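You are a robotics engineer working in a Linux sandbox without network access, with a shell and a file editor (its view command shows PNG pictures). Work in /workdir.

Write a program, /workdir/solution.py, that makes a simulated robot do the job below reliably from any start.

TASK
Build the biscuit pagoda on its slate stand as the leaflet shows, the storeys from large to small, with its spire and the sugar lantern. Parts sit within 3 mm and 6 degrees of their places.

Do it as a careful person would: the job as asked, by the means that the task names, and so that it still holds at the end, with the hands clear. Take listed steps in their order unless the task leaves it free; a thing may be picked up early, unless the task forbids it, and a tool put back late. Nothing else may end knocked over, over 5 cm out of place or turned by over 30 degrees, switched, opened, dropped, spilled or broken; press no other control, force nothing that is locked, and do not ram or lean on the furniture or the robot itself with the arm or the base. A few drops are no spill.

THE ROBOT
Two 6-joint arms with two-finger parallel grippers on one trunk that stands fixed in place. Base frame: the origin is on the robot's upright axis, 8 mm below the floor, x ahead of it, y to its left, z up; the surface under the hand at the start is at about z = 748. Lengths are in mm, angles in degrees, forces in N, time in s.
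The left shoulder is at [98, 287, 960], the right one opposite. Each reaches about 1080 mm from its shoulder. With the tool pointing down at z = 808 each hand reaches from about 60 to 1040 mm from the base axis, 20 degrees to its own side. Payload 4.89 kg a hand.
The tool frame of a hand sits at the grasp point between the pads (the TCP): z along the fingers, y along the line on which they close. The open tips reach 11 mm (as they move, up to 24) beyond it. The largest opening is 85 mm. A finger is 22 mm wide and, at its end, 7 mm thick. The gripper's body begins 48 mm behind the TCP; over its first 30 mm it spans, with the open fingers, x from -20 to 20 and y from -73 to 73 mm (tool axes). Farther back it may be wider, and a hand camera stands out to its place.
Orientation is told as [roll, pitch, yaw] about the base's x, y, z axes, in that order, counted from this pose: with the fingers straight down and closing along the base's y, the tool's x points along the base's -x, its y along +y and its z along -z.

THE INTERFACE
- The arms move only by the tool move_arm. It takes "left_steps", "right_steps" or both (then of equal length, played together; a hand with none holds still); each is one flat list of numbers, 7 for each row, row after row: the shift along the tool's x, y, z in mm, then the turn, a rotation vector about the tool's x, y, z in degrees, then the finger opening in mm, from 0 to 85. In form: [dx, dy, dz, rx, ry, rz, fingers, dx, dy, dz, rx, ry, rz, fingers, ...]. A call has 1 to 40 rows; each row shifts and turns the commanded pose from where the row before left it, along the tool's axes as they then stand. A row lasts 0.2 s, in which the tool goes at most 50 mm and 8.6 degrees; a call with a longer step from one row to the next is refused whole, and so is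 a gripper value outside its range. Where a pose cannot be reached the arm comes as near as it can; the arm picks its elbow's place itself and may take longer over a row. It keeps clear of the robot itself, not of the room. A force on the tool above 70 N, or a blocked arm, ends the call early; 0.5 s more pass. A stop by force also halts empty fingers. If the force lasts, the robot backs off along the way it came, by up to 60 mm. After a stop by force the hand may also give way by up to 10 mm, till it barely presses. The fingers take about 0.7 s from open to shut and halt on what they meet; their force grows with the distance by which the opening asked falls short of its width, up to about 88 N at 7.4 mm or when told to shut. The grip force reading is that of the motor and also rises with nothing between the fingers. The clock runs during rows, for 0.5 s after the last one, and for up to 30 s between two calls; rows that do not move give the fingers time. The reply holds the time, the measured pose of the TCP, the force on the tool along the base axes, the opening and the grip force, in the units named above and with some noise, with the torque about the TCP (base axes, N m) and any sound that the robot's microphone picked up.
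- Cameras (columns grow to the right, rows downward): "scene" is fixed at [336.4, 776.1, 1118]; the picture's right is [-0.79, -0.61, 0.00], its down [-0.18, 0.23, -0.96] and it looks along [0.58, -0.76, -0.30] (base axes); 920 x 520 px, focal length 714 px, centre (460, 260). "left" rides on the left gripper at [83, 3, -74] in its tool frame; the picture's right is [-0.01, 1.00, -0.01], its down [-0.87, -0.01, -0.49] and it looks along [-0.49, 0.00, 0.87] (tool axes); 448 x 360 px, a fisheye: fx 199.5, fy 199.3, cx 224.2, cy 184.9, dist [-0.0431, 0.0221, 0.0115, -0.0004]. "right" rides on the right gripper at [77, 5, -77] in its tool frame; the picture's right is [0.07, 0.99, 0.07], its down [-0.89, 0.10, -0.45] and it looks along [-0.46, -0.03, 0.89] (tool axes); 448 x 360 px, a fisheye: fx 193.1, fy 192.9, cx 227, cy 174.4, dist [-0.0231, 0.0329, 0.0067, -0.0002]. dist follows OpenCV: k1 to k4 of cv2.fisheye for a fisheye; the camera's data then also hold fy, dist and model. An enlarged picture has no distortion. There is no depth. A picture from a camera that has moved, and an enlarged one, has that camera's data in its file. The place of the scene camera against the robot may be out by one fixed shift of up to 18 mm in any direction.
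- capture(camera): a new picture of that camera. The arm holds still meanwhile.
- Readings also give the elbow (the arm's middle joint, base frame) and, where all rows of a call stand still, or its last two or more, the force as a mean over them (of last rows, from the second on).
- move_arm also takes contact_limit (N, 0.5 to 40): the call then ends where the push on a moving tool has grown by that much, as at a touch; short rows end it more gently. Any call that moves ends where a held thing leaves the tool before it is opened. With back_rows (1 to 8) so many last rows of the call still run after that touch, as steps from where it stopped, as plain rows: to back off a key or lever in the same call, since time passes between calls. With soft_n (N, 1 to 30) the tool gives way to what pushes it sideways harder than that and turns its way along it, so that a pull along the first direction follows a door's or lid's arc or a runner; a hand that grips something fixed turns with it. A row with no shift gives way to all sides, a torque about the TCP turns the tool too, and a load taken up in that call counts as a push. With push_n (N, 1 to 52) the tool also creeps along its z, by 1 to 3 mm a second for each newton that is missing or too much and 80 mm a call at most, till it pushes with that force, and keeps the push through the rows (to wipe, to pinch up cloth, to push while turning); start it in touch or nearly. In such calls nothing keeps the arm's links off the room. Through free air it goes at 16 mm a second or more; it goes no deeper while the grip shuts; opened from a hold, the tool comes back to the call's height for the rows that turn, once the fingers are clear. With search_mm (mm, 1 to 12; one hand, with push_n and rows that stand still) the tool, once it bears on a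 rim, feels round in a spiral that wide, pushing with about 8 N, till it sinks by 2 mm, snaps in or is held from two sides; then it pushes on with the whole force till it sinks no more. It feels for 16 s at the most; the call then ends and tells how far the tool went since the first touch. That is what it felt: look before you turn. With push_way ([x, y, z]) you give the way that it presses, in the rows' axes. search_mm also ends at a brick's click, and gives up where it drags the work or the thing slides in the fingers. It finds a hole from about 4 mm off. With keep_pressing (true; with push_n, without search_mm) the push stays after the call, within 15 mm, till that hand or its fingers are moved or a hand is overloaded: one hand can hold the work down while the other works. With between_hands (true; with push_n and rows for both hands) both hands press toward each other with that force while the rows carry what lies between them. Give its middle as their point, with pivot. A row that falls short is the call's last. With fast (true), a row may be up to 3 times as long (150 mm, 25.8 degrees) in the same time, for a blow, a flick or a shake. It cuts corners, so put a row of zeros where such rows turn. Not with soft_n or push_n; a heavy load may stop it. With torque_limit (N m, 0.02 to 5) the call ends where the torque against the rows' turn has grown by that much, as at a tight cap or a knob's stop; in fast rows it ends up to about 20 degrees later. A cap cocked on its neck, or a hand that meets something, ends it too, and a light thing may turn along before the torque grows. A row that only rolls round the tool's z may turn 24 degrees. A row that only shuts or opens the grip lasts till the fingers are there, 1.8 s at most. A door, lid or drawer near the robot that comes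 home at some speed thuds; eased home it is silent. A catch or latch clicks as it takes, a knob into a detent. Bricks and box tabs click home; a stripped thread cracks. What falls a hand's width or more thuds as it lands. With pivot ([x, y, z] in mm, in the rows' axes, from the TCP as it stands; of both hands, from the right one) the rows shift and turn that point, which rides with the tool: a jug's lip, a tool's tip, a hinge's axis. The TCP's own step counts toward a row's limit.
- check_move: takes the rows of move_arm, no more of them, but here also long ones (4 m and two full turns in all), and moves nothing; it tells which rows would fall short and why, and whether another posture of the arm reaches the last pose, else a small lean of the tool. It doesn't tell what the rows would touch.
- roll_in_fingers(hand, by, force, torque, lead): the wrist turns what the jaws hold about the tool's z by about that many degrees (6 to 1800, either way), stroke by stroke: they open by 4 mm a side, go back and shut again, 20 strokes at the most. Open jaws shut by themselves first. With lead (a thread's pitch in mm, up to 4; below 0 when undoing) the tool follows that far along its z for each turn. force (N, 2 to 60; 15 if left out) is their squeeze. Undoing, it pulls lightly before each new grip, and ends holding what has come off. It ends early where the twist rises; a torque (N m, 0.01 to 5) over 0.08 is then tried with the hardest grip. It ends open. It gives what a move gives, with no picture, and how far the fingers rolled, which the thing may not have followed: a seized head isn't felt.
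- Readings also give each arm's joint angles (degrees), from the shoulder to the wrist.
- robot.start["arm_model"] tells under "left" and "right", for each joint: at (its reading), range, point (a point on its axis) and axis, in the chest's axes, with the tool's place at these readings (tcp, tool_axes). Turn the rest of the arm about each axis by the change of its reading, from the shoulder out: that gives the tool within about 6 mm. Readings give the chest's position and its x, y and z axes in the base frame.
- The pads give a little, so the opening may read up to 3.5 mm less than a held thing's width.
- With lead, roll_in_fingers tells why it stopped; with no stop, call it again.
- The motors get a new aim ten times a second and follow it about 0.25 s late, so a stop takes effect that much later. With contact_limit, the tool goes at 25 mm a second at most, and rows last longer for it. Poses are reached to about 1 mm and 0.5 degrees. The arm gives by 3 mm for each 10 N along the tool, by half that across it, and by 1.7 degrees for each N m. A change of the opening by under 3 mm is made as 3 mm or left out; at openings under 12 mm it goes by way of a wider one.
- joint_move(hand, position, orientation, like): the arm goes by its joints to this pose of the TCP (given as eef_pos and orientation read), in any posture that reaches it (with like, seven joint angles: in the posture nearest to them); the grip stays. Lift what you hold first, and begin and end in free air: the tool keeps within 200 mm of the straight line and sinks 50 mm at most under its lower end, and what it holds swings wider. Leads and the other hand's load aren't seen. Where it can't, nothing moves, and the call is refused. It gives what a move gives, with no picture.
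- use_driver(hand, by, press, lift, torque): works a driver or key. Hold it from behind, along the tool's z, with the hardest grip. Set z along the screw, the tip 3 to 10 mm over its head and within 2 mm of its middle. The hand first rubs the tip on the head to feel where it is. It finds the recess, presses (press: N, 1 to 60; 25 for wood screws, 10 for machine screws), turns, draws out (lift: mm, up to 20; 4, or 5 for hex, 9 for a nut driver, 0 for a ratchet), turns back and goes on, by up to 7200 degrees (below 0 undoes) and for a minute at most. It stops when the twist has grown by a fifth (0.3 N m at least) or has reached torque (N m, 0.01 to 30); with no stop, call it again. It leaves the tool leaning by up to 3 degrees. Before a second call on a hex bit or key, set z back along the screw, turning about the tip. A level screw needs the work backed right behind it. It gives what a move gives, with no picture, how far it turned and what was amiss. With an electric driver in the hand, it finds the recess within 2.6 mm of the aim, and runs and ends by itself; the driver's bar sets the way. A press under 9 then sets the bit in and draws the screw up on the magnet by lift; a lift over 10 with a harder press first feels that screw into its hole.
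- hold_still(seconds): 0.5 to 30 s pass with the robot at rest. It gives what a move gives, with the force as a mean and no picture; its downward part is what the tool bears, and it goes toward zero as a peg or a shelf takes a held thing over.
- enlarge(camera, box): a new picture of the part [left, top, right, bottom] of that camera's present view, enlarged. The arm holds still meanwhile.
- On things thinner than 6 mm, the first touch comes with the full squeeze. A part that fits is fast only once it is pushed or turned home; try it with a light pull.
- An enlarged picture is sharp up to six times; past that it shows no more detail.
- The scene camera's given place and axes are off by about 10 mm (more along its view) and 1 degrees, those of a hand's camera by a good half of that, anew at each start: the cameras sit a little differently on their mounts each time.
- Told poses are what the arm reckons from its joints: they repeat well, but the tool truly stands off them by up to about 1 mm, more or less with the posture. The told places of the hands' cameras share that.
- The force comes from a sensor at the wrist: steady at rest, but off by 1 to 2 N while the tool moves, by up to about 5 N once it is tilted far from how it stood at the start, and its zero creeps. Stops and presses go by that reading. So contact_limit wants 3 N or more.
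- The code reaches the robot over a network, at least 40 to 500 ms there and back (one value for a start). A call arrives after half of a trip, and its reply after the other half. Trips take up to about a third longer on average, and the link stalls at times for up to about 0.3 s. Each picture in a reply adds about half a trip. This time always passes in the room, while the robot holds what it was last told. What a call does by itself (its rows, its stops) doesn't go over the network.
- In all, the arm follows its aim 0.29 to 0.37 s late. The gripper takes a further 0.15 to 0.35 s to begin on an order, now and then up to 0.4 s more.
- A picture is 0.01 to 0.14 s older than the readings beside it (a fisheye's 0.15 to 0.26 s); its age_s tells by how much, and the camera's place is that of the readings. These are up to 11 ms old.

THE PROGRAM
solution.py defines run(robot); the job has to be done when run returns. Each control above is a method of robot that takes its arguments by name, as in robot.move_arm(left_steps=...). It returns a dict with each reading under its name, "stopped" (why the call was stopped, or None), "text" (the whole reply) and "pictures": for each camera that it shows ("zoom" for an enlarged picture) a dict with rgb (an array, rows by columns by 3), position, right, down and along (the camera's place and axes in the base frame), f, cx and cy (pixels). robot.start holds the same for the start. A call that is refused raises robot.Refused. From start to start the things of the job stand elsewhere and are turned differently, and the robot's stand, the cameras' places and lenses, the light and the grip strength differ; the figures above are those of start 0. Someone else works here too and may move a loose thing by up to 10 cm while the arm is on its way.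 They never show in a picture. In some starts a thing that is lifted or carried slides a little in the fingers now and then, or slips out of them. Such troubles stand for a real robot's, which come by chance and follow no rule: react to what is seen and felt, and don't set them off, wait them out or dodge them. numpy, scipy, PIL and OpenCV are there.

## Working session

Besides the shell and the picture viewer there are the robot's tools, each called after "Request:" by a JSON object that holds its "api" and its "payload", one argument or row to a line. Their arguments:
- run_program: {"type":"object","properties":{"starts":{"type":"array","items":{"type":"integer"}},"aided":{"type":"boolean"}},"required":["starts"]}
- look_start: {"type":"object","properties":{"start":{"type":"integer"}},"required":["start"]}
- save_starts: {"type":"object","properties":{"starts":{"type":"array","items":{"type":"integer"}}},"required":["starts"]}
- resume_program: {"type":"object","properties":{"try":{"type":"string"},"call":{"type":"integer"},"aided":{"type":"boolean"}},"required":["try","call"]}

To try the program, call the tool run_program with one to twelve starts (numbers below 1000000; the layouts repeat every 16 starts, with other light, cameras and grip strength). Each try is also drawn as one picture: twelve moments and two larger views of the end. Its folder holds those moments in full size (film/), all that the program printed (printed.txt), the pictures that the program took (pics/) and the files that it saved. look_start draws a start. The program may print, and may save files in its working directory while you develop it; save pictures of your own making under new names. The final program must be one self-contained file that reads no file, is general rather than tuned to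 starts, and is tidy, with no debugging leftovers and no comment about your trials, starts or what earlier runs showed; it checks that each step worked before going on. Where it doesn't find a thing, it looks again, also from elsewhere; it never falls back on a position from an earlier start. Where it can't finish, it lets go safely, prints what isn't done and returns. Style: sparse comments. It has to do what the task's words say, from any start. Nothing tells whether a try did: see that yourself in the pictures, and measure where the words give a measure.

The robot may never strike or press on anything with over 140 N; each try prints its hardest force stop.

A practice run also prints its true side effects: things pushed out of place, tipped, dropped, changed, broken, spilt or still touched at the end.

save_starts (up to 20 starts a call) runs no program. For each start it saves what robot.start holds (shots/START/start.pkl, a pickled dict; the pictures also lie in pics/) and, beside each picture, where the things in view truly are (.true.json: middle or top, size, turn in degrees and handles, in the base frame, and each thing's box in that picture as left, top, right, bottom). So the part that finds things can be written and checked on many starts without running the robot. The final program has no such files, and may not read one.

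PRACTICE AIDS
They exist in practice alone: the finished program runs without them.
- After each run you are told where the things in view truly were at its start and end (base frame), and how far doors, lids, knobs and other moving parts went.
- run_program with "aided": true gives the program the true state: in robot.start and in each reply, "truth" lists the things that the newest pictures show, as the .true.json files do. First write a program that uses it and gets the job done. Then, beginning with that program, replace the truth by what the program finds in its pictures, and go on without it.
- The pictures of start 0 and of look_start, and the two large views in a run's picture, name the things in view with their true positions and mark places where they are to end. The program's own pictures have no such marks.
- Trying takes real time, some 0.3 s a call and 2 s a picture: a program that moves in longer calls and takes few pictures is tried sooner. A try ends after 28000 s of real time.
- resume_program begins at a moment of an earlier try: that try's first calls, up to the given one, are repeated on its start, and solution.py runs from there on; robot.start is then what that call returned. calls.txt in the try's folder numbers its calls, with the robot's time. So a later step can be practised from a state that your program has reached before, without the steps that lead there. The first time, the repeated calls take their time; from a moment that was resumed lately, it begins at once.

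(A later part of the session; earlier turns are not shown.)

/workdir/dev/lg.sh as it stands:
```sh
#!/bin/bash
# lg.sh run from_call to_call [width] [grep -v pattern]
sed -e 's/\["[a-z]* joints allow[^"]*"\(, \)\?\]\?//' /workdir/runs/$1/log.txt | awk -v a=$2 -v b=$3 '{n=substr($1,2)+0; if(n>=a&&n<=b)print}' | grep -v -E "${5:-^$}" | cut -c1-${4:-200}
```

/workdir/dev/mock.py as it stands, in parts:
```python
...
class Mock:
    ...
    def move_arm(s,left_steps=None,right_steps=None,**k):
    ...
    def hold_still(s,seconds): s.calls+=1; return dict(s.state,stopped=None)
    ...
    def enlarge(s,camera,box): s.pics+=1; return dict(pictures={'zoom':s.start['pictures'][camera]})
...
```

```bash
cd /workdir; dev/lg.sh 015_start3 226 236 190 "STATE"; sed -n 218,228p runs/015_start3/calls.txt | cut -c1-250; ls runs/015_start3; cat dev/show.py
```

```text
[226 464]  mv l 12  [772.6, 369.7, 872.8] [0.2, -0.4, 29.2] F [-0.1, -0.4, 0.0] w 46.5 46.8 0.1  
[226 464] !! SETBACK in seize the fingers did not get hold of the large wall, slot up
[226 464] !! SETBACK in pick the fingers did not get hold of the large wall, slot up
[226 464] !! SETBACK in fetch the fingers did not get hold of the large wall, slot up
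[227 466] > fetch large wall, slot up
[227 466] > choose large wall, slot up <generator object wall_grips at 0x7f473a65be10> ([807.95 207.6  790.7 ] [ -0.39   0.02 -80.11], [807.95 207.6  790.7 ] [ 0.39 -0.02 99.89]) 18.79
[227 466] < choose (left, Grip([ 0.    0.   43.97] [-180.    0.  -90.] w34.5 c0.60), [773.03 370.2  781.07] [  0.08   0.05 -60.49], [807.95 207.6  790.7 ] [ -0.39   0.02 -80.11]) cpu 0.0
[227 466] > pick large wall, slot up left Grip([ 0.    0.   43.97] [-180.    0.  -90.] w34.5 c0.60) [773.03 370.2  781.07] [  0.08   0.05 -60.49]
[227 466] > seize left large wall, slot up Grip([ 0.    0.   43.97] [-180.    0.  -90.] w34.5 c0.60) [0. 0. 0.] [  0.   0. 180.]
[228 468]  mv l 3  [772.6, 369.7, 872.7] [0.3, -0.4, 29.7] F [-0.2, -0.4, 0.0] w 85.0 85.0 0.0  
[228 468] > look left [773.03 370.2  781.07] 57.10 (large wall, slot up) 1
[229 470]  mv l 10  [714.7, 370.8, 916.1] [0.0, -29.9, -4.2] F [0.5, 1.3, 0.3] w 85.0 85.0 0.0  
[231 472] < look (v231) cpu 0.1
[231 472] > confirm large wall, slot up (v231)
[231 472] R22 track large wall, slot up [231] q 0.81 [783.33 369.57 771.67] [  0.64  -0.67 120.09] moved 13.96 1.11
[231 472] < confirm None cpu 0.2
[232 474]  mv l 3  [714.7, 370.9, 915.9] [0.0, -29.8, -4.1] F [0.5, 1.1, 0.2] w 46.5 46.8 0.1  
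[233 476]  mv l 10  [784.7, 369.1, 864.9] [0.6, 0.5, 30.0] F [0.1, -0.7, 0.5] w 46.5 46.8 0.1  
[235 478] > confirm large wall, slot up (v231, v235)
[235 478] R23 track large wall, slot up [231, 235] q 0.51 [780.82 369.43 772.53] [  3.31  -2.26 121.18] moved 2.65 3.32
[235 478] R24 track large wall, slot up [231, 235] q 0.49 [783.72 369.42 770.87] [  0.75  -0.42 119.85] moved 0.91 0.36
[235 478] !! SETBACK in confirm the large wall, slot up is no longer where it was
[235 478] !! SETBACK in seize the large wall, slot up is no longer where it was
[235 478] !! SETBACK in pick the large wall, slot up is no longer where it was
[235 478] !! SETBACK in fetch the large wall, slot up is no longer where it was
[236 480] > search (large wall, slot up, large wall, slot down, large roof, middle wall, slot up, middle wall, slot down, middle roof, small wall, slot up, small wall, slot down)
218 448.0 s move_arm
219 449.6 s move_arm
220 451.1 s move_arm
221 452.6 s move_arm
222 455.2 s move_arm
223 456.7 s move_arm
224 458.5 s move_arm
225 460.8 s move_arm
226 464.0 s move_arm
227 465.6 s hold_still
228 467.5 s move_arm
calls.txt
film
film.png
log.txt
pics
printed.txt
rec.pkl
solution.py
states.pkl
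exec(open('/workdir/dev/lib.py').read())
r=Run(sys.argv[1]); rows=[]
raw='raw' in sys.argv
for n in map(int,[a for a in sys.argv[2:] if a!='raw']):
    R=r.rec[n]; B=[mkbody(*b) for b in R['after']]; O=[mkbody(*b) for b in R['others'] if b[0] not in [x.name for x in B]]
    V=[r.view(c) for c in R['views']]
    for v,s in zip(V,R.get('shifts',[])): v.shift=s
    if raw: rows+=[cv2.resize(v.rgb[:,:,::-1],(448,448)) for v in V]
    rows+=[cv2.resize(draw(v,B,O,label='R%d v%d'%(n,v.lens['call'])),(448,448)) for v in V]
    print(n,[(b.name,['%.2f/%d'%(t.match(1.0).hits().mean(),len(t)) for t in traces(V,b,B+O)],'%.2f'%agreement(V,b,B+O)) for b in B])
while len(rows)%3: rows.append(np.zeros((448,448,3),np.uint8))
cv2.imwrite('/tmp/a.png',np.vstack([np.hstack(rows[i:i+3]) for i in range(0,len(rows),3)]))
```

```bash
cd /workdir; for r in 015_start10 015_start0; do echo == $r; grep -E " mv .* w [0-9.]+ [0-9.]+ ([2-9]\.[0-9]|[1-9][0-9]\.[0-9])|> seize" runs/$r/log.txt | awk '/> seize/{print substr($0,1,110); n=0; next} {if(n<4){match($0,/F \[.*/); print "   ",$1,substr($0,RSTART,50)}; n++}' | head -52; done
```

```text
== 015_start10
    [1 F [0.1, 0.2, 0.0] w 0.0 0.0 28.7  
    [4 F [0.0, 0.1, 0.1] w 0.0 0.0 27.7  
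[202 430] > seize left large wall, slot up Grip([ 0.    0.   44.27] [-180.    0.  -90.] w35.1 c0.60) [0. 0. 0.
    [217 F [-0.9, 0.0, 2.6] w 31.2 34.9 10.4  
    [218 F [-0.5, 0.9, -0.1] w 31.2 34.3 10.3  
    [222 F [0.1, 0.5, 0.0] w 31.2 34.3 10.5  
    [228 F [-0.6, 0.2, 0.0] w 31.2 34.3 10.8  
[263 537] > seize left large wall, slot down Grip([ 0.    1.43 45.84] [-180.   10.  -90.] w35.1 c0.80) [0. 0. 
    [283 F [-0.6, 1.1, 3.0] w 31.2 34.3 12.8  
    [284 F [0.0, -0.3, -0.6] w 31.2 34.3 12.2  
    [288 F [0.1, 0.4, -0.3] w 31.2 34.3 12.5  
    [294 F [0.1, 0.2, 0.4] w 31.2 34.3 12.4  
[340 672] > seize right large roof Grip([-2.43  0.   39.66] [180.  12. 180.] w48.6 c0.24) [0. 0. 0.] [  0.   0
    [356 F [-0.5, 0.7, -0.6] w 43.6 48.5 17.2  
    [357 F [-1.2, 0.1, -1.9] w 43.6 48.5 17.1  
    [360 F [-0.8, 0.4, -2.0] w 43.6 48.5 17.2  
    [366 F [-0.7, 0.1, -1.5] w 43.6 48.5 16.8  
[397 769] > seize left middle wall, slot up Grip([ 0.   0.  13.9] [-180.    0.  -90.] w74.2 c0.00) [0. 0. 0.] 
    [410 F [-0.1, 0.5, 1.6] w 70.2 73.3 7.4  
    [412 F [-0.2, 0.4, 1.8] w 69.4 73.3 9.7  
    [413 F [-0.1, 0.7, -0.4] w 69.4 73.3 9.7  
    [416 F [0.1, 0.9, -0.2] w 69.4 73.3 9.4  
[460 881] > seize left middle wall, slot down Grip([ 0.   0.  13.9] [-180.    0.  -90.] w74.2 c0.00) [0. 0. 0.
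    [470 F [0.5, 0.7, 1.1] w 70.2 73.3 8.9  
    [471 F [-0.2, 0.5, -0.3] w 70.2 73.3 7.7  
    [474 F [-0.3, 1.1, -0.2] w 70.2 73.3 7.8  
    [480 F [-0.5, 0.8, -0.1] w 70.2 73.3 7.9  
[526 1002] > seize right middle roof Grip([-2.43  0.   39.66] [180.  12. 180.] w48.6 c0.24) [0. 0. 0.] [  0.  
    [539 F [-0.7, 0.6, 0.4] w 43.6 48.5 17.7  
    [540 F [-0.9, 0.6, -1.5] w 43.6 48.5 16.9  
    [543 F [-0.6, 0.8, -1.0] w 43.6 48.5 17.4  
    [549 F [-0.9, 0.8, -1.4] w 43.6 48.5 17.3  
[581 1098] > seize left small wall, slot up Grip([-0.   -1.24 17.03] [-180.   10.  -90.] w62.5 c0.10) [0. 0. 0
    [598 F [-0.5, 0.1, 1.1] w 58.5 61.5 8.9  
    [599 F [-0.7, 0.3, -0.3] w 58.5 61.5 9.3  
    [602 F [0.1, 0.0, 0.2] w 58.5 61.5 9.2  
    [608 F [-0.7, -0.2, 0.4] w 58.5 61.5 9.6  
[641 1204] > seize left small wall, slot down Grip([-0.   -2.44 16.71] [-180.   20.  -90.] w62.5 c0.20) [0. 0.
    [654 F [-0.1, 0.0, 0.2] w 58.5 61.5 7.5  
    [656 F [-0.3, 0.2, 2.3] w 57.7 61.5 10.3  
    [657 F [-0.3, -0.5, -0.4] w 57.7 61.5 10.0  
    [661 F [0.4, 0.1, 0.8] w 57.7 61.5 10.3  
[710 1326] > seize right small roof Grip([-3.38  0.   40.21] [180.  18. 180.] w48.6 c0.36) [0. 0. 0.] [  0.   
    [721 F [-1.2, 0.7, 0.0] w 43.6 48.5 16.7  
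    [722 F [-1.1, 1.5, -1.3] w 43.6 48.5 17.2  
    [725 F [-0.4, 0.2, -0.7] w 43.6 48.5 16.4  
    [731 F [-1.0, 0.5, -1.0] w 43.6 48.5 17.0  
[767 1426] > seize right sugar lantern Grip([-3.7   0.   65.96] [180.  15. 180.] w29.3 c0.06) [0. 0. 0.] [0. 0
    [779 F [-0.8, 1.2, -0.1] w 25.4 29.2 16.4  
    [781 F [-0.9, 1.3, 0.0] w 26.6 29.2 19.5  
    [785 F [-0.8, 1.3, 0.1] w 26.2 29.2 19.7  
    [789 F [-0.7, 1.4, 0.1] w 25.7 29.2 20.0  
== 015_start0
    [1 F [0.2, 0.1, 0.2] w 0.0 0.0 62.4  
    [4 F [0.2, 0.0, -0.2] w 0.0 0.0 70.0  
[215 473] > seize left large wall, slot up Grip([ 0.    0.   43.82] [-180.    0.  -90.] w34.2 c0.60) [0. 0. 0.
    [233 F [0.4, -0.2, 2.0] w 32.5 33.6 8.4  
    [234 F [0.3, 0.1, 0.2] w 32.5 33.6 8.7  
    [238 F [0.3, 0.0, 0.5] w 32.5 33.6 8.7  
    [244 F [0.5, -0.3, 0.5] w 32.5 33.6 8.2  
[280 583] > seize left large wall, slot down Grip([ 0.    0.   43.82] [-180.    0.  -90.] w34.2 c0.60) [0. 0. 
    [297 F [-0.3, -0.5, 2.2] w 32.5 33.6 8.0  
    [298 F [0.1, 0.1, 0.2] w 32.5 33.6 8.5  
```

```bash
cd /workdir; python dev/show.py 015_start3 21 23 raw; cp /tmp/a.png /tmp/a1.png; dev/lg.sh 015_start0 291 303 190 "STATE|look"
```

```text
21 [('large wall, slot up', ['0.92/233', '0.92/239'], '0.92')]
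23 [('large wall, slot up', ['0.66/233', '0.19/234'], '0.43')]
[291 606]  mv l 14 5 [745.1, 346.5, 836.8] [0.5, 0.1, -13.8] F [0.1, -0.3, 0.9] w 46.2 46.4 0.0  
[292 608]  mv l 3  [745.7, 345.7, 835.9] [0.5, 0.1, -13.8] F [-0.3, -0.3, 0.8] w 46.2 46.4 0.1  
[294 611]  mv l 3  [745.7, 345.7, 835.8] [0.5, 0.1, -13.8] F [0.0, -0.3, 0.8] w 38.2 38.4 0.1  
[295 612]  mv l 4  [745.7, 345.7, 835.8] [0.5, 0.1, -13.8] F [-0.1, -0.5, 0.7] w 38.2 38.4 0.0  
[296 614]  mv l 4  [745.8, 345.7, 835.4] [0.4, 0.1, -13.8] F [0.6, 0.0, 2.2] w 38.2 38.4 0.1  
[297 616]  mv l 3  [745.7, 345.6, 835.9] [0.3, 0.1, -13.8] F [-0.3, -0.5, 2.2] w 32.5 33.6 8.0  
[297 616] < seize None cpu 0.6
[298 618]  mv l 7 15 [745.7, 345.7, 855.3] [0.4, 0.1, -13.8] F [0.1, 0.1, 0.2] w 32.5 33.6 8.5  
[298 618] < pick None cpu 0.6
[298 618] < fetch None cpu 0.6
[298 618] > place left
[298 618] > watch_stand right
[300 619] R31 track slate stand [300] q 0.89 [804.97 185.87 782.63] [  -0.53    0.07 -104.7 ] moved 1.20 0.32
[300 619] < watch_stand None cpu 0.1
[301 622]  mv l 21  [759.3, 287.9, 884.3] [0.1, 0.1, 20.9] F [0.0, 0.1, 0.2] w 32.5 32.5 0.1 stopped in row 7 (left hand): the held thing left the tool; the commanded pose is now the measure
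[301 622] !! SETBACK in place stopped in row 7 (left hand): the held thing left the tool; the commanded pose is now the measured one
[303 625] > search (large wall, slot down, large roof, middle wall, slot up, middle wall, slot down, middle roof, small wall, slot up, small wall, slot down, small roof)
```

View /tmp/a1.png

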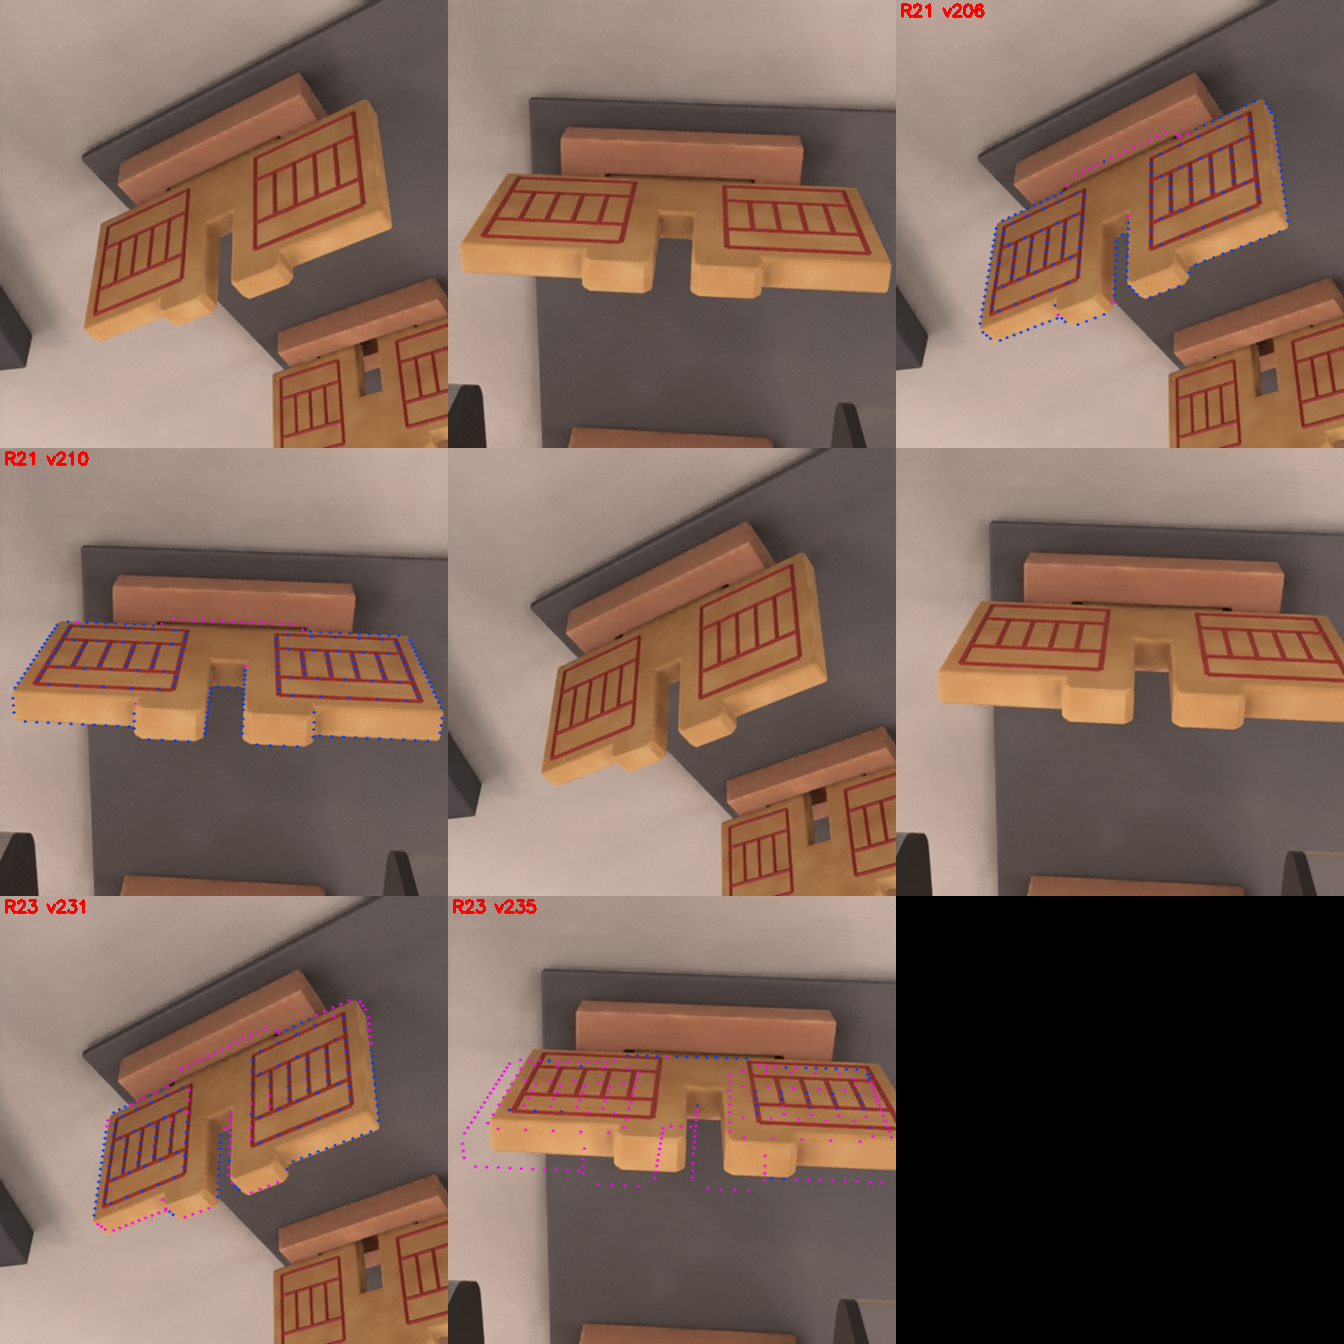

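```bash
cd /workdir; head -3 runs/015_start3/log.txt | cut -c1-120; sed -n 4,6p runs/015_start3/log.txt | cut -c1-120; for r in 012_start3 012_start0 013_start0 014_start0 011_start10; do echo == $r; head -c 1500 runs/$r/printed.txt; done; cat dev/ex3.py
```

```text
[0 0] > calibrate
[1 2]  mv l 3  [524.7, 360.4, 990.9] [0.0, 0.0, 0.0] F [0.0, 0.2, 0.1] w 0.0 0.0 28.7  
[3 6]  mv l 3  [524.7, 360.4, 990.9] [0.0, 0.0, 0.0] F [0.1, 0.1, -0.2] w 85.0 85.3 0.0  
[4 8]  mv r 3  [547.4, -122.2, 1019.6] [0.1, 0.0, 0.0] F [0.1, -0.1, 0.0] w 0.0 0.0 29.6  
[6 12]  mv r 3  [547.4, -122.2, 1019.6] [0.1, 0.0, 0.0] F [-0.1, -0.1, 0.1] w 85.0 85.3 0.1  
[7 15]  mv r 14  [577.1, -249.9, 1082.1] [-0.3, -48.1, 55.1] F [0.5, -1.2, -1.3] w 85.0 85.3 0.2  
== 012_start3
Setback: the large wall, slot down does not sit right.
Setback: the large wall, slot down is no longer where it was.
solution.py:1250: UserWarning: Gimbal lock detected. Setting third angle to zero since it is not possible to uniquely determine all angles.
  first = ranked(views, trials, others)[0][1]
solution.py:1251: UserWarning: Gimbal lock detected. Setting third angle to zero since it is not possible to uniquely determine all angles.
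  best = max(best, ranked(views, [part.at(first.T) for part in parts], others)[0], key=lambda f: f[0])
Setback: the large wall, slot down does not sit right.
Setback: the large wall, slot down does not sit right.
Setback: the large wall, slot down does not sit right.
Setback: the large wall, slot down does not sit right.
Setback: the large wall, slot down does not sit right.
Setback: the large wall, slot down is no longer where it was.
Not in place: large wall, slot down; large roof; middle wall, slot up; middle wall, slot down; middle roof; small wall, slot up; small wall, slot down; small roof; sugar lantern; spire.
calls 1296 clock 2634.6 cpu 511
== 012_start0
Setback: the right arm did not arrive.
Setback: the large wall, slot up does not keep still over its seat.
Setback: the large wall, slot up does not keep still over its seat.
Setback: the large wall, slot up does not keep still over its seat.
Setback: the large wall, slot down does not sit right.
Setback: the large wall, slot down or its seat does not look as it should.
Setback: the large wall, slot down or its seat does not look as it should.
Setback: the large wall, slot down or its seat does not look as it should.
Setback: the large wall, slot down or its seat does not look as it should.
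Setback: the large wall, slot down or its seat does not look as it should.
Setback: the large wall, slot down or its seat does not look as it should.
Setback: the large wall, slot down or its seat does not look as it should.
Not in place: large wall, slot down; large roof; middle wall, slot up; middle wall, slot down; middle roof; small wall, slot up; small wall, slot down; small roof; sugar lantern; spire.
calls 584 clock 1108.7 cpu 130
== 013_start0
empty 3.00:3.6/0 3.25:3.6/0 3.50:3.2/0 3.75:4.4/0 4.00:3.2/0 4.25:4.4/0 4.50:4.8/0 4.75:4.0/0 5.00:6.1/0 5.25:5.5/1 5.50:5.1/0 5.75:6.5/0 6.00:5.1/0 6.25:6.5/0 6.50:7.2/0 6.75:6.5/0 7.00:7.2/1 7.25:6.5/0 7.50:6.8/0 7.75:7.6/0 8.00:7.2/0 8.25:8.4/0 8.50:8.4/0 8.75:8.7/0 9.00:9.7/0
7 7.2/0 6.5/3 6.5/2 6.8/0 6.5/2 7.2/0 6.8/2
6.5 6.5/6 6.5/5 7.2/0 6.5/3 7.2/0 6.5/2 7.2/0
6.2 6.5/8 6.5/8 6.8/0 6.5/9 6.8/0 6.5/8 6.8/1
6 6.8/0 6.5/3 6.5/3 6.5/10 6.8/1 6.5/9 6.8/0
5.7 6.5/6 6.5/6 6.8/0 6.5/8 6.8/0 6.5/9 6.8/1
5.4 6.5/11 4.8/76
== 014_start0
empty 0.0/70
839.8:0.7 839.8:0.8 838.9:1.0 838.9:0.9 837.7:0.5 837.7:0.6 836.7:0.3 836.7:0.6 835.8:0.5 835.8:0.6 835.2:1.0 835.2:1.9 834.9:2.7 834.9:2.9 834.8:4.7 40.1 [950.1, 421.3, 834.8]
[951.0, 420.7, 835.2] [0.1, -0.2, 0.4]
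33.5 34.0/0 34.0/1 | 34.0/0 34.0/0 | 34.0/0 34.0/0 | check 34.0/4 [0.7, 0.1, 0.6]
33 33.6/7 33.6/7 | 34.0/3 34.0/3 | 33.6/6 33.6/6 | check 33.6/8 [0.0, -0.3, 0.4]
32.5 33.6/8 33.6/8 | 33.6/9 33.6/9 | 33.6/9 33.6/9 | check 34.0/3 [0.1, 0.0, 0.2]
32 33.6/12 33.6/11 | 33.6/9 33.6/9 | 33.6/9 33.6/9 | check 34.0/4 [-0.2, 0.0, 0.2]
31.5 33.6/12 33.6/12 | 33.6/18 33.6/19 | 33.6/12 33.6/13 | check 34.0/5 [-0.1, -0.2, 0.2]
31 33.6/17 33.6/18 | 33.6/18 33.6/18 | 33.6/17 33.6/17 | check 34.0/6 [-0.1, -0.7, 0.4]
30.5 33.2/23 33.2/23 | 33.6/20 33.6/19 | 33.2/23 33.2/23 | check 33.6/8 [-0.2, -0.7, 0.0]
30 33.2/24 33.2/24 | 33.2/24 33.2/23 | 33.2/24 33.2/23 | check 33.6/7 [0.3, -0.7, -0.2]
29 32.5/33 32.5/33 | 32.5/31 32.5/31 | 32.5/31 32.5/31 | check 33.2/4 [0.0, -0.4, 0.6]
28 31.5/35 31.5/35 | 31.5/29 31.5/28 | 31.5/32 31.5/32 | check 32.9/0 [-0.3, -0.2, 3.0]
== 011_start10
import numpy as np, pickle
def run(robot):
    def mv(rows,**k): return robot.move_arm(left_steps=[float(x) for r in rows for x in r],**k)
    def still(w,n=3): return mv([[0]*6+[w]]*n)
    f=lambda a:'%.1f/%.0f'%(a['left_width'],a['left_finger_force'])
    mv([[0,0,-10,0,0,0,20.7]]*5)
    print('empty',f(still(0,6)))
    mv([[0,0,0,0,0,7.5,40]]*12)
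    mv([[0,0,5,0,0,0,40]]*5)
    o=[];n=0
    for i in range(16):
        a=mv([[0,0,0.5,0,0,0,40]]+[[0]*6+[40]]*3); o.append('%.1f:%.1f'%(a['left_eef_pos'][2],a['left_ft_force'][2]))
        if a['left_ft_force'][2]>4: break
    print(*o,a['left_width'],a['left_eef_pos'])
    a=mv([[0,0,-2.5,0,0,0,44]]+[[0]*6+[44]]*3); print(a['left_eef_pos'],a['left_ft_force'])
    for w in (33.5,33,32.5,32,31.5,31,30.5,30,29,28):
        o=[]
        for k in range(3):
            still(42); a=still(w); b=robot.hold_still(seconds=8); o+=[f(a),f(b),'|']
        still(42); o.append('check '+f(still(32.7)))
        print(w,*o,b['left_ft_force'])
        if w==32.5: robot.enlarge(camera='left',box=[120,120,330,330])
    robot.enlarge(camera='left',box=[120,120,330,330])
    still(44); mv([[0,0,-10,0,0,0,44]]*5)
```

```bash
cd /workdir; cat > dev/ex4.py <<'E'
import numpy as np
def run(robot):
    def mv(rows,**k): return robot.move_arm(left_steps=[float(x) for r in rows for x in r],**k)
    def still(w,n=3): return mv([[0]*6+[w]]*n)
    f=lambda a:'%.1f/%.0f'%(a['left_width'],a['left_finger_force'])
    for w in (34,33.5,33,32.5,32,31.5,31,30.5,30,29.5,29,28,27):
        o=[]
        for k in range(3):
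            still(38.5); a=still(w); b=robot.hold_still(seconds=2); o+=[f(a),f(b),'|']
        print(w,*o,b['left_ft_force'],b['left_eef_pos'])
        if b['left_width']<32.5: break
    still(44); mv([[0,0,-10,0,0,0,44]]*5)
E
cp dev/ex4.py solution.py
```

```text
(no output)
```

Request:
{"api": "resume_program", "payload": {
  "try": "015_start3",
  "call": 216
}}

```text
start 3: the program ran to its end; ended at 537 s after 47 calls; force stops 0; side effects: pagoda walla broken; picture: runs/016_start3/film.png
truly, at the start (base frame, mm): slate pagoda stand middle [812.0, 184.0, 760.0], turned -80.0 degrees; large wall biscuit middle [870.0, 567.0, 782.0], turned -61.0 degrees; large chocolate roof middle [925.0, -3.0, 761.0], turned -96.0 degrees; large wall biscuit middle [773.0, 370.0, 782.0], turned -61.0 degrees; middle wall biscuit middle [852.0, 414.0, 782.0], turned -61.0 degrees; small wall biscuit middle [931.0, 459.0, 782.0], turned -61.0 degrees; middle chocolate roof middle [924.0, -145.0, 761.0], turned 179.0 degrees; small wall biscuit middle [791.0, 523.0, 782.0], turned -61.0 degrees; small chocolate roof middle [774.0, 3.0, 761.0], turned 102.0 degrees; middle wall biscuit middle [712.0, 478.0, 782.0], turned -61.0 degrees; gilded chocolate spire middle [824.0, -201.0, 786.0], turned -76.0 degrees; sugar lantern middle [748.0, -198.0, 784.0], turned -40.0 degrees; ornament holder middle [772.0, -143.0, 757.0], turned 38.0 degrees; biscuit holder middle [822.0, 469.0, 755.0], turned 119.0 degrees; white prep board middle [835.0, 193.0, 743.0], turned -88.0 degrees
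truly, at the end (base frame, mm): slate pagoda stand middle [812.0, 184.0, 760.0], turned -80.0 degrees; large wall biscuit middle [870.0, 567.0, 782.0], turned -61.0 degrees; large chocolate roof middle [925.0, -3.0, 761.0], turned -96.0 degrees; large wall biscuit middle [773.0, 370.0, 782.0], turned -61.0 degrees; middle wall biscuit middle [852.0, 414.0, 782.0], turned -61.0 degrees; small wall biscuit middle [931.0, 459.0, 782.0], turned -61.0 degrees; middle chocolate roof middle [924.0, -145.0, 761.0], turned 179.0 degrees; small wall biscuit middle [791.0, 523.0, 782.0], turned -61.0 degrees; small chocolate roof middle [774.0, 3.0, 761.0], turned 102.0 degrees; middle wall biscuit middle [712.0, 478.0, 782.0], turned -61.0 degrees; gilded chocolate spire middle [824.0, -201.0, 786.0], turned -76.0 degrees; sugar lantern middle [748.0, -198.0, 784.0], turned -40.0 degrees; ornament holder middle [772.0, -143.0, 757.0], turned 38.0 degrees; biscuit holder middle [822.0, 469.0, 755.0], turned 119.0 degrees; white prep board middle [835.0, 193.0, 743.0], turned -88.0 degrees; leaflet middle [1140.0, 277.0, 870.0], turned -92.0 degrees
34 34.6/0 34.6/0 | 34.6/0 34.6/0 | 34.6/0 34.6/0 | [0.3, -0.4, 0.4] [772.8, 370.3, 825.1]
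33.5 33.8/3 33.8/3 | 33.8/1 33.8/2 | 33.8/3 33.8/3 | [0.3, -0.5, 0.6] [772.8, 370.3, 825.1]
33 33.8/5 33.8/5 | 33.8/5 33.8/5 | 33.8/2 33.8/2 | [-0.3, -0.4, 0.5] [772.9, 370.2, 824.7]
32.5 33.5/0 33.5/0 | 32.8/0 32.8/0 | 32.8/0 32.8/0 | [-0.1, -0.4, 0.5] [773.0, 370.2, 825.2]
32 31.7/0 31.7/0 | 31.7/0 31.7/0 | 31.7/0 31.7/0 | [-0.2, -0.4, 0.7] [772.9, 370.2, 825.2]
```

```bash
cd /workdir; cat > dev/ex4.py <<'E'
import numpy as np
def run(robot):
    def mv(rows,**k): return robot.move_arm(left_steps=[float(x) for r in rows for x in r],**k)
    def still(w,n=3): return mv([[0]*6+[w]]*n)
    f=lambda a:'%.1f/%.0f'%(a['left_width'],a['left_finger_force'])
    for w in (33,33,33,32.5,32.5,32,31.5,31,30):
        o=[]
        for k in range(6):
            c=still(38.5); a=still(w); o+=[f(a)]
        print(w,*o,a['left_ft_force'],a['left_eef_pos'])
        robot.enlarge(camera='left',box=[100,100,350,350])
        if a['left_width']<32.5: break
    print(a['text'][-400:])
    still(44); mv([[0,0,-10,0,0,0,44]]*5)
E
cp dev/ex4.py solution.py
```

```text
(no output)
```

Request:
{"api": "resume_program", "payload": {
  "try": "015_start3",
  "call": 216
}}

```text
start 3: the program ran to its end; ended at 529 s after 54 calls; force stops 0; side effects: pagoda walla broken; picture: runs/017_start3/film.png
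truly, at the start (base frame, mm): slate pagoda stand middle [812.0, 184.0, 760.0], turned -80.0 degrees; large wall biscuit middle [870.0, 567.0, 782.0], turned -61.0 degrees; large chocolate roof middle [925.0, -3.0, 761.0], turned -96.0 degrees; large wall biscuit middle [773.0, 370.0, 782.0], turned -61.0 degrees; middle wall biscuit middle [852.0, 414.0, 782.0], turned -61.0 degrees; small wall biscuit middle [931.0, 459.0, 782.0], turned -61.0 degrees; middle chocolate roof middle [924.0, -145.0, 761.0], turned 179.0 degrees; small wall biscuit middle [791.0, 523.0, 782.0], turned -61.0 degrees; small chocolate roof middle [774.0, 3.0, 761.0], turned 102.0 degrees; middle wall biscuit middle [712.0, 478.0, 782.0], turned -61.0 degrees; gilded chocolate spire middle [824.0, -201.0, 786.0], turned -76.0 degrees; sugar lantern middle [748.0, -198.0, 784.0], turned -40.0 degrees; ornament holder middle [772.0, -143.0, 757.0], turned 38.0 degrees; biscuit holder middle [822.0, 469.0, 755.0], turned 119.0 degrees; white prep board middle [835.0, 193.0, 743.0], turned -88.0 degrees
truly, at the end (base frame, mm): slate pagoda stand middle [812.0, 184.0, 760.0], turned -80.0 degrees; large wall biscuit middle [870.0, 567.0, 782.0], turned -61.0 degrees; large chocolate roof middle [925.0, -3.0, 761.0], turned -96.0 degrees; large wall biscuit middle [773.0, 370.0, 782.0], turned -61.0 degrees; middle wall biscuit middle [852.0, 414.0, 782.0], turned -61.0 degrees; small wall biscuit middle [931.0, 459.0, 782.0], turned -61.0 degrees; middle chocolate roof middle [924.0, -145.0, 761.0], turned 179.0 degrees; small wall biscuit middle [791.0, 523.0, 782.0], turned -61.0 degrees; small chocolate roof middle [774.0, 3.0, 761.0], turned 102.0 degrees; middle wall biscuit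 middle [712.0, 478.0, 782.0], turned -61.0 degrees; gilded chocolate spire middle [824.0, -201.0, 786.0], turned -76.0 degrees; sugar lantern middle [748.0, -198.0, 784.0], turned -40.0 degrees; ornament holder middle [772.0, -143.0, 757.0], turned 38.0 degrees; biscuit holder middle [822.0, 469.0, 755.0], turned 119.0 degrees; white prep board middle [835.0, 193.0, 743.0], turned -88.0 degrees; leaflet middle [1140.0, 277.0, 870.0], turned -92.0 degrees
33 33.1/0 33.1/0 33.1/0 33.1/0 33.1/0 33.1/0 [0.1, -0.6, 0.8] [772.9, 370.3, 824.7]
33 33.1/0 33.1/0 33.1/0 33.1/0 33.1/0 33.1/0 [0.3, -0.5, 0.7] [772.9, 370.3, 824.7]
33 33.1/0 33.1/0 33.1/0 33.1/0 33.1/0 33.1/0 [0.0, -0.4, 0.9] [772.9, 370.3, 824.7]
32.5 32.0/0 32.0/0 32.0/0 32.0/0 32.0/0 32.0/0 [0.0, -0.5, 0.6] [772.9, 370.3, 824.8]
_force: [1.2, 1.4, 0.1]
right_mean force: [1.1, 1.6, 0.11]
right_torque: [-0.15, 0.14, -0.15]
right_width: 85.3
right_finger_force: 0.1
right_joint angles: [23.2, 37.3, 0.0, 85.2, 129.7, 126.5, 77.7]
right_elbow: [294.0, -312.0, 1298.0]
left joints allow a turn about the tool's z of: [190.0, -150.0]
chest position: [-0.0, -0.0, 959.9]
chest axes: [[1.0, 0.0, 0.0], [0.0, 1.0, 0.0], [0.0, 0.0, 1.0]]
```

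```bash
cd /workdir; cat > dev/ex4.py <<'E'
import numpy as np
def run(robot):
    def mv(rows,**k): return robot.move_arm(left_steps=[float(x) for r in rows for x in r],**k)
    def still(w,n=3): return mv([[0]*6+[w]]*n)
    f=lambda a:'%.1f/%.0f'%(a['left_width'],a['left_finger_force'])
    for seq in [(38,34.5,31.4)]*4+[(38,34.5,30.5)]*3+[(38,34.5,31.4,28.3)]*3+[(38,34.5,31.4,28.3,25.2)]*2+[(38,34.5,31.4,28.3,25.2,22,0)]:
        o=[]
        for w in seq:
            a=still(w); o+=['%s:%s'%(w,f(a))]
        print(*o)
        if a['left_width']<32.2: break
    print(f(still(0)))
    still(44); mv([[0,0,-10,0,0,0,44]]*5)
E
cp dev/ex4.py solution.py
```

```text
(no output)
```

Request:
{"api": "resume_program", "payload": {
  "try": "015_start3",
  "call": 216
}}

```text
start 3: the program ran to its end; ended at 489 s after 28 calls; force stops 0; side effects: pagoda walla broken; picture: runs/018_start3/film.png
truly, at the start (base frame, mm): slate pagoda stand middle [812.0, 184.0, 760.0], turned -80.0 degrees; large wall biscuit middle [870.0, 567.0, 782.0], turned -61.0 degrees; large chocolate roof middle [925.0, -3.0, 761.0], turned -96.0 degrees; large wall biscuit middle [773.0, 370.0, 782.0], turned -61.0 degrees; middle wall biscuit middle [852.0, 414.0, 782.0], turned -61.0 degrees; small wall biscuit middle [931.0, 459.0, 782.0], turned -61.0 degrees; middle chocolate roof middle [924.0, -145.0, 761.0], turned 179.0 degrees; small wall biscuit middle [791.0, 523.0, 782.0], turned -61.0 degrees; small chocolate roof middle [774.0, 3.0, 761.0], turned 102.0 degrees; middle wall biscuit middle [712.0, 478.0, 782.0], turned -61.0 degrees; gilded chocolate spire middle [824.0, -201.0, 786.0], turned -76.0 degrees; sugar lantern middle [748.0, -198.0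, 784.0], turned -40.0 degrees; ornament holder middle [772.0, -143.0, 757.0], turned 38.0 degrees; biscuit holder middle [822.0, 469.0, 755.0], turned 119.0 degrees; white prep board middle [835.0, 193.0, 743.0], turned -88.0 degrees
truly, at the end (base frame, mm): slate pagoda stand middle [812.0, 184.0, 760.0], turned -80.0 degrees; large wall biscuit middle [870.0, 567.0, 782.0], turned -61.0 degrees; large chocolate roof middle [925.0, -3.0, 761.0], turned -96.0 degrees; large wall biscuit middle [775.0, 367.0, 782.0], turned -61.0 degrees; middle wall biscuit middle [852.0, 414.0, 782.0], turned -61.0 degrees; small wall biscuit middle [931.0, 459.0, 782.0], turned -61.0 degrees; middle chocolate roof middle [924.0, -145.0, 761.0], turned 179.0 degrees; small wall biscuit middle [791.0, 523.0, 782.0], turned -61.0 degrees; small chocolate roof middle [774.0, 3.0, 761.0], turned 102.0 degrees; middle wall biscuit middle [712.0, 478.0, 782.0], turned -61.0 degrees; gilded chocolate spire middle [824.0, -201.0, 786.0], turned -76.0 degrees; sugar lantern middle [748.0, -198.0, 784.0], turned -40.0 degrees; ornament holder middle [772.0, -143.0, 757.0], turned 38.0 degrees; biscuit holder middle [822.0, 469.0, 755.0], turned 119.0 degrees; white prep board middle [835.0, 193.0, 743.0], turned -88.0 degrees; leaflet middle [1140.0, 277.0, 870.0], turned -92.0 degrees
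38:38.5/0 34.5:34.6/0 31.4:33.5/10
38:38.2/0 34.5:34.9/0 31.4:33.1/10
38:38.2/0 34.5:34.9/0 31.4:32.8/11
38:38.5/0 34.5:34.6/0 31.4:33.1/8
38:37.4/0 34.5:34.9/0 30.5:32.8/10
38:38.5/0 34.5:34.6/0 30.5:32.8/12
38:38.2/0 34.5:33.8/0 30.5:32.8/12
38:38.2/0 34.5:33.8/0 31.4:32.8/7 28.3:30.2/14
16.6/44
```

```bash
cd /workdir; for r in 012_start3 012_start10 012_start0 010_start10; do echo == $r; grep -E " mv .* w [0-9.]+ [0-9.]+ ([2-9]\.[0-9]|[1-9][0-9]\.[0-9])|> seize" runs/$r/log.txt | awk '/> seize/{printf "\n%s :", substr($0,1,50); n=0; next} {if(n<5){match($0,/ w .*/); printf " |%s", substr($0,RSTART+2,16)}; n++}' | head -9; echo; done
```

```text
== 012_start3

[197 415] > seize left large wall, slot up Grip([  : | 2.2 3.2 51.2   | 2.2 3.2 50.6   | 2.2 3.2 50.9   | 2.2 3.2 50.7   | 2.2 3.2 51.6  
[245 494] > seize left large wall, slot down Grip( : | 2.2 3.2 51.7   | 2.2 3.2 51.7   | 2.2 3.2 50.9   | 2.2 3.2 51.5   | 2.2 3.2 51.3  
[336 638] > seize left large wall, slot down Grip( :
[751 1755] > seize left large wall, slot down Grip : | 2.2 3.2 21.1   | 2.2 3.2 20.9   | 2.2 3.2 21.4   | 2.2 3.2 21.5   | 2.2 3.2 21.3  
[823 1875] > seize left large wall, slot down Grip : | 2.2 3.2 51.3   | 2.2 3.2 51.3   | 2.2 3.2 51.2   | 2.2 3.2 51.1   | 2.2 3.2 51.1  
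[980 2123] > seize left large wall, slot down Grip : | 2.2 3.2 51.1   | 2.2 3.2 50.7   | 2.2 3.2 50.8   | 2.2 3.2 51.0   | 2.2 3.2 51.5  
[1123 2348] > seize left large wall, slot down Gri : | 2.2 3.2 51.6   | 2.2 3.2 51.1   | 2.2 3.2 51.2   | 2.2 3.2 50.9   | 2.2 3.2 51.3  
[1198 2470] > seize left large wall, slot down Gri : | 2.2 3.2 51.2   | 2.2 3.2 51.3   | 2.2 3.2 50.8   | 2.2 3.2 51.1   | 2.2 3.2 51.4  

== 012_start10

[196 427] > seize left large wall, slot up Grip([  : | 2.3 6.8 15.6   | 2.3 6.8 15.4   | 2.3 6.8 15.7   | 2.3 6.8 15.5   | 2.3 6.8 15.6  
[243 512] > seize left large wall, slot down Grip( : | 2.3 6.0 31.3   | 2.3 6.0 31.3   | 2.3 6.0 30.9   | 2.3 6.0 30.6   | 2.3 6.0 30.7  
[313 637] > seize right large roof Grip([-2.42  0. : | 42.8 48.5 20.7  | 42.8 48.5 20.2  | 42.8 48.5 21.0  | 42.8 48.5 20.6  | 42.8 48.5 20.5 
[404 786] > seize left middle wall, slot up Grip([ : | 2.3 6.8 15.2   | 2.3 6.8 14.6   | 2.3 6.8 15.1   | 2.3 6.8 14.6   | 2.3 6.8 15.0  
[459 879] > seize left middle wall, slot down Grip : | 2.3 6.8 13.7   | 2.3 6.8 13.6   | 2.3 6.8 14.1   | 2.3 6.8 13.7   | 2.3 6.8 14.2  
[520 986] > seize right middle roof Grip([-2.42  0 : | 42.8 48.5 19.9  | 42.8 48.5 20.8  | 42.8 48.5 19.8  | 42.8 48.5 20.6  | 42.8 48.5 21.2 
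[578 1091] > seize left small wall, slot up Grip([ : | 2.3 6.0 30.9   | 2.3 6.0 30.8   | 2.3 6.0 31.3   | 2.3 6.0 31.0   | 2.3 6.0 31.0  
[676 1243] > seize left small wall, slot down Grip : | 2.3 6.5 31.0   | 2.3 6.0 31.2   | 2.3 6.0 31.3   | 2.3 6.0 31.6   | 2.3 6.0 30.5  
== 012_start0

[215 493] > seize left large wall, slot up Grip([  : | 2.1 4.4 84.5   | 2.1 3.6 82.8   | 2.1 3.6 83.4   | 2.1 3.6 82.9   | 2.1 3.6 83.3  
[410 809] > seize left large wall, slot down Grip( : | 2.1 4.8 79.3   | 2.1 4.4 79.0   | 2.1 4.4 79.1   | 2.1 4.4 79.0   | 2.1 4.4 79.3  
[479 926] > seize left large wall, slot down Grip( : | 2.1 4.4 84.3   | 2.1 4.4 84.6   | 2.1 4.4 84.5   | 2.1 4.4 84.1   | 2.1 4.4 84.5  
== 010_start10
grep: runs/010_start10/log.txt: No such file or directory
```

```bash
cd /workdir; python - <<'E'
import pickle
d=pickle.load(open('runs/015_start3/rec.pkl','rb'))
for c in (210,235):
    for t in d['views'][c][0]['truth']:
        if 'large wall' in str(t) : print(c,t)
s=pickle.load(open('runs/015_start3/states.pkl','rb'))['start']
print([ (t.get('name'),t.get('middle')) for t in s['truth']][:30])
E
```

```text
210 {'name': 'large wall biscuit', 'centre': [870.0, 567.0, 782.0], 'size': [84.0, 7.0, 50.0], 'yaw': -61.0, 'tilt': 180, 'foot_top_z': [757.0, 807.0]}
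210 {'name': 'large wall biscuit', 'centre': [773.0, 370.0, 782.0], 'size': [84.0, 7.0, 50.0], 'yaw': -61.0, 'tilt': 0, 'foot_top_z': [757.0, 807.0]}
235 {'name': 'large wall biscuit', 'centre': [870.0, 567.0, 782.0], 'size': [84.0, 7.0, 50.0], 'yaw': -61.0, 'tilt': 180, 'foot_top_z': [757.0, 807.0]}
235 {'name': 'large wall biscuit', 'centre': [772.0, 372.0, 782.0], 'size': [84.0, 7.0, 50.0], 'yaw': -61.0, 'tilt': 0, 'foot_top_z': [757.0, 807.0]}
[('slate pagoda stand', None), ('large wall biscuit', None), ('large chocolate roof', None), ('large wall biscuit', None), ('middle wall biscuit', None), ('small wall biscuit', None), ('middle chocolate roof', None), ('small wall biscuit', None), ('small chocolate roof', None), ('middle wall biscuit', None), ('gilded chocolate spire', None), ('sugar lantern', None), ('ornament holder', None), ('biscuit holder', None), ('white prep board', None)]
```

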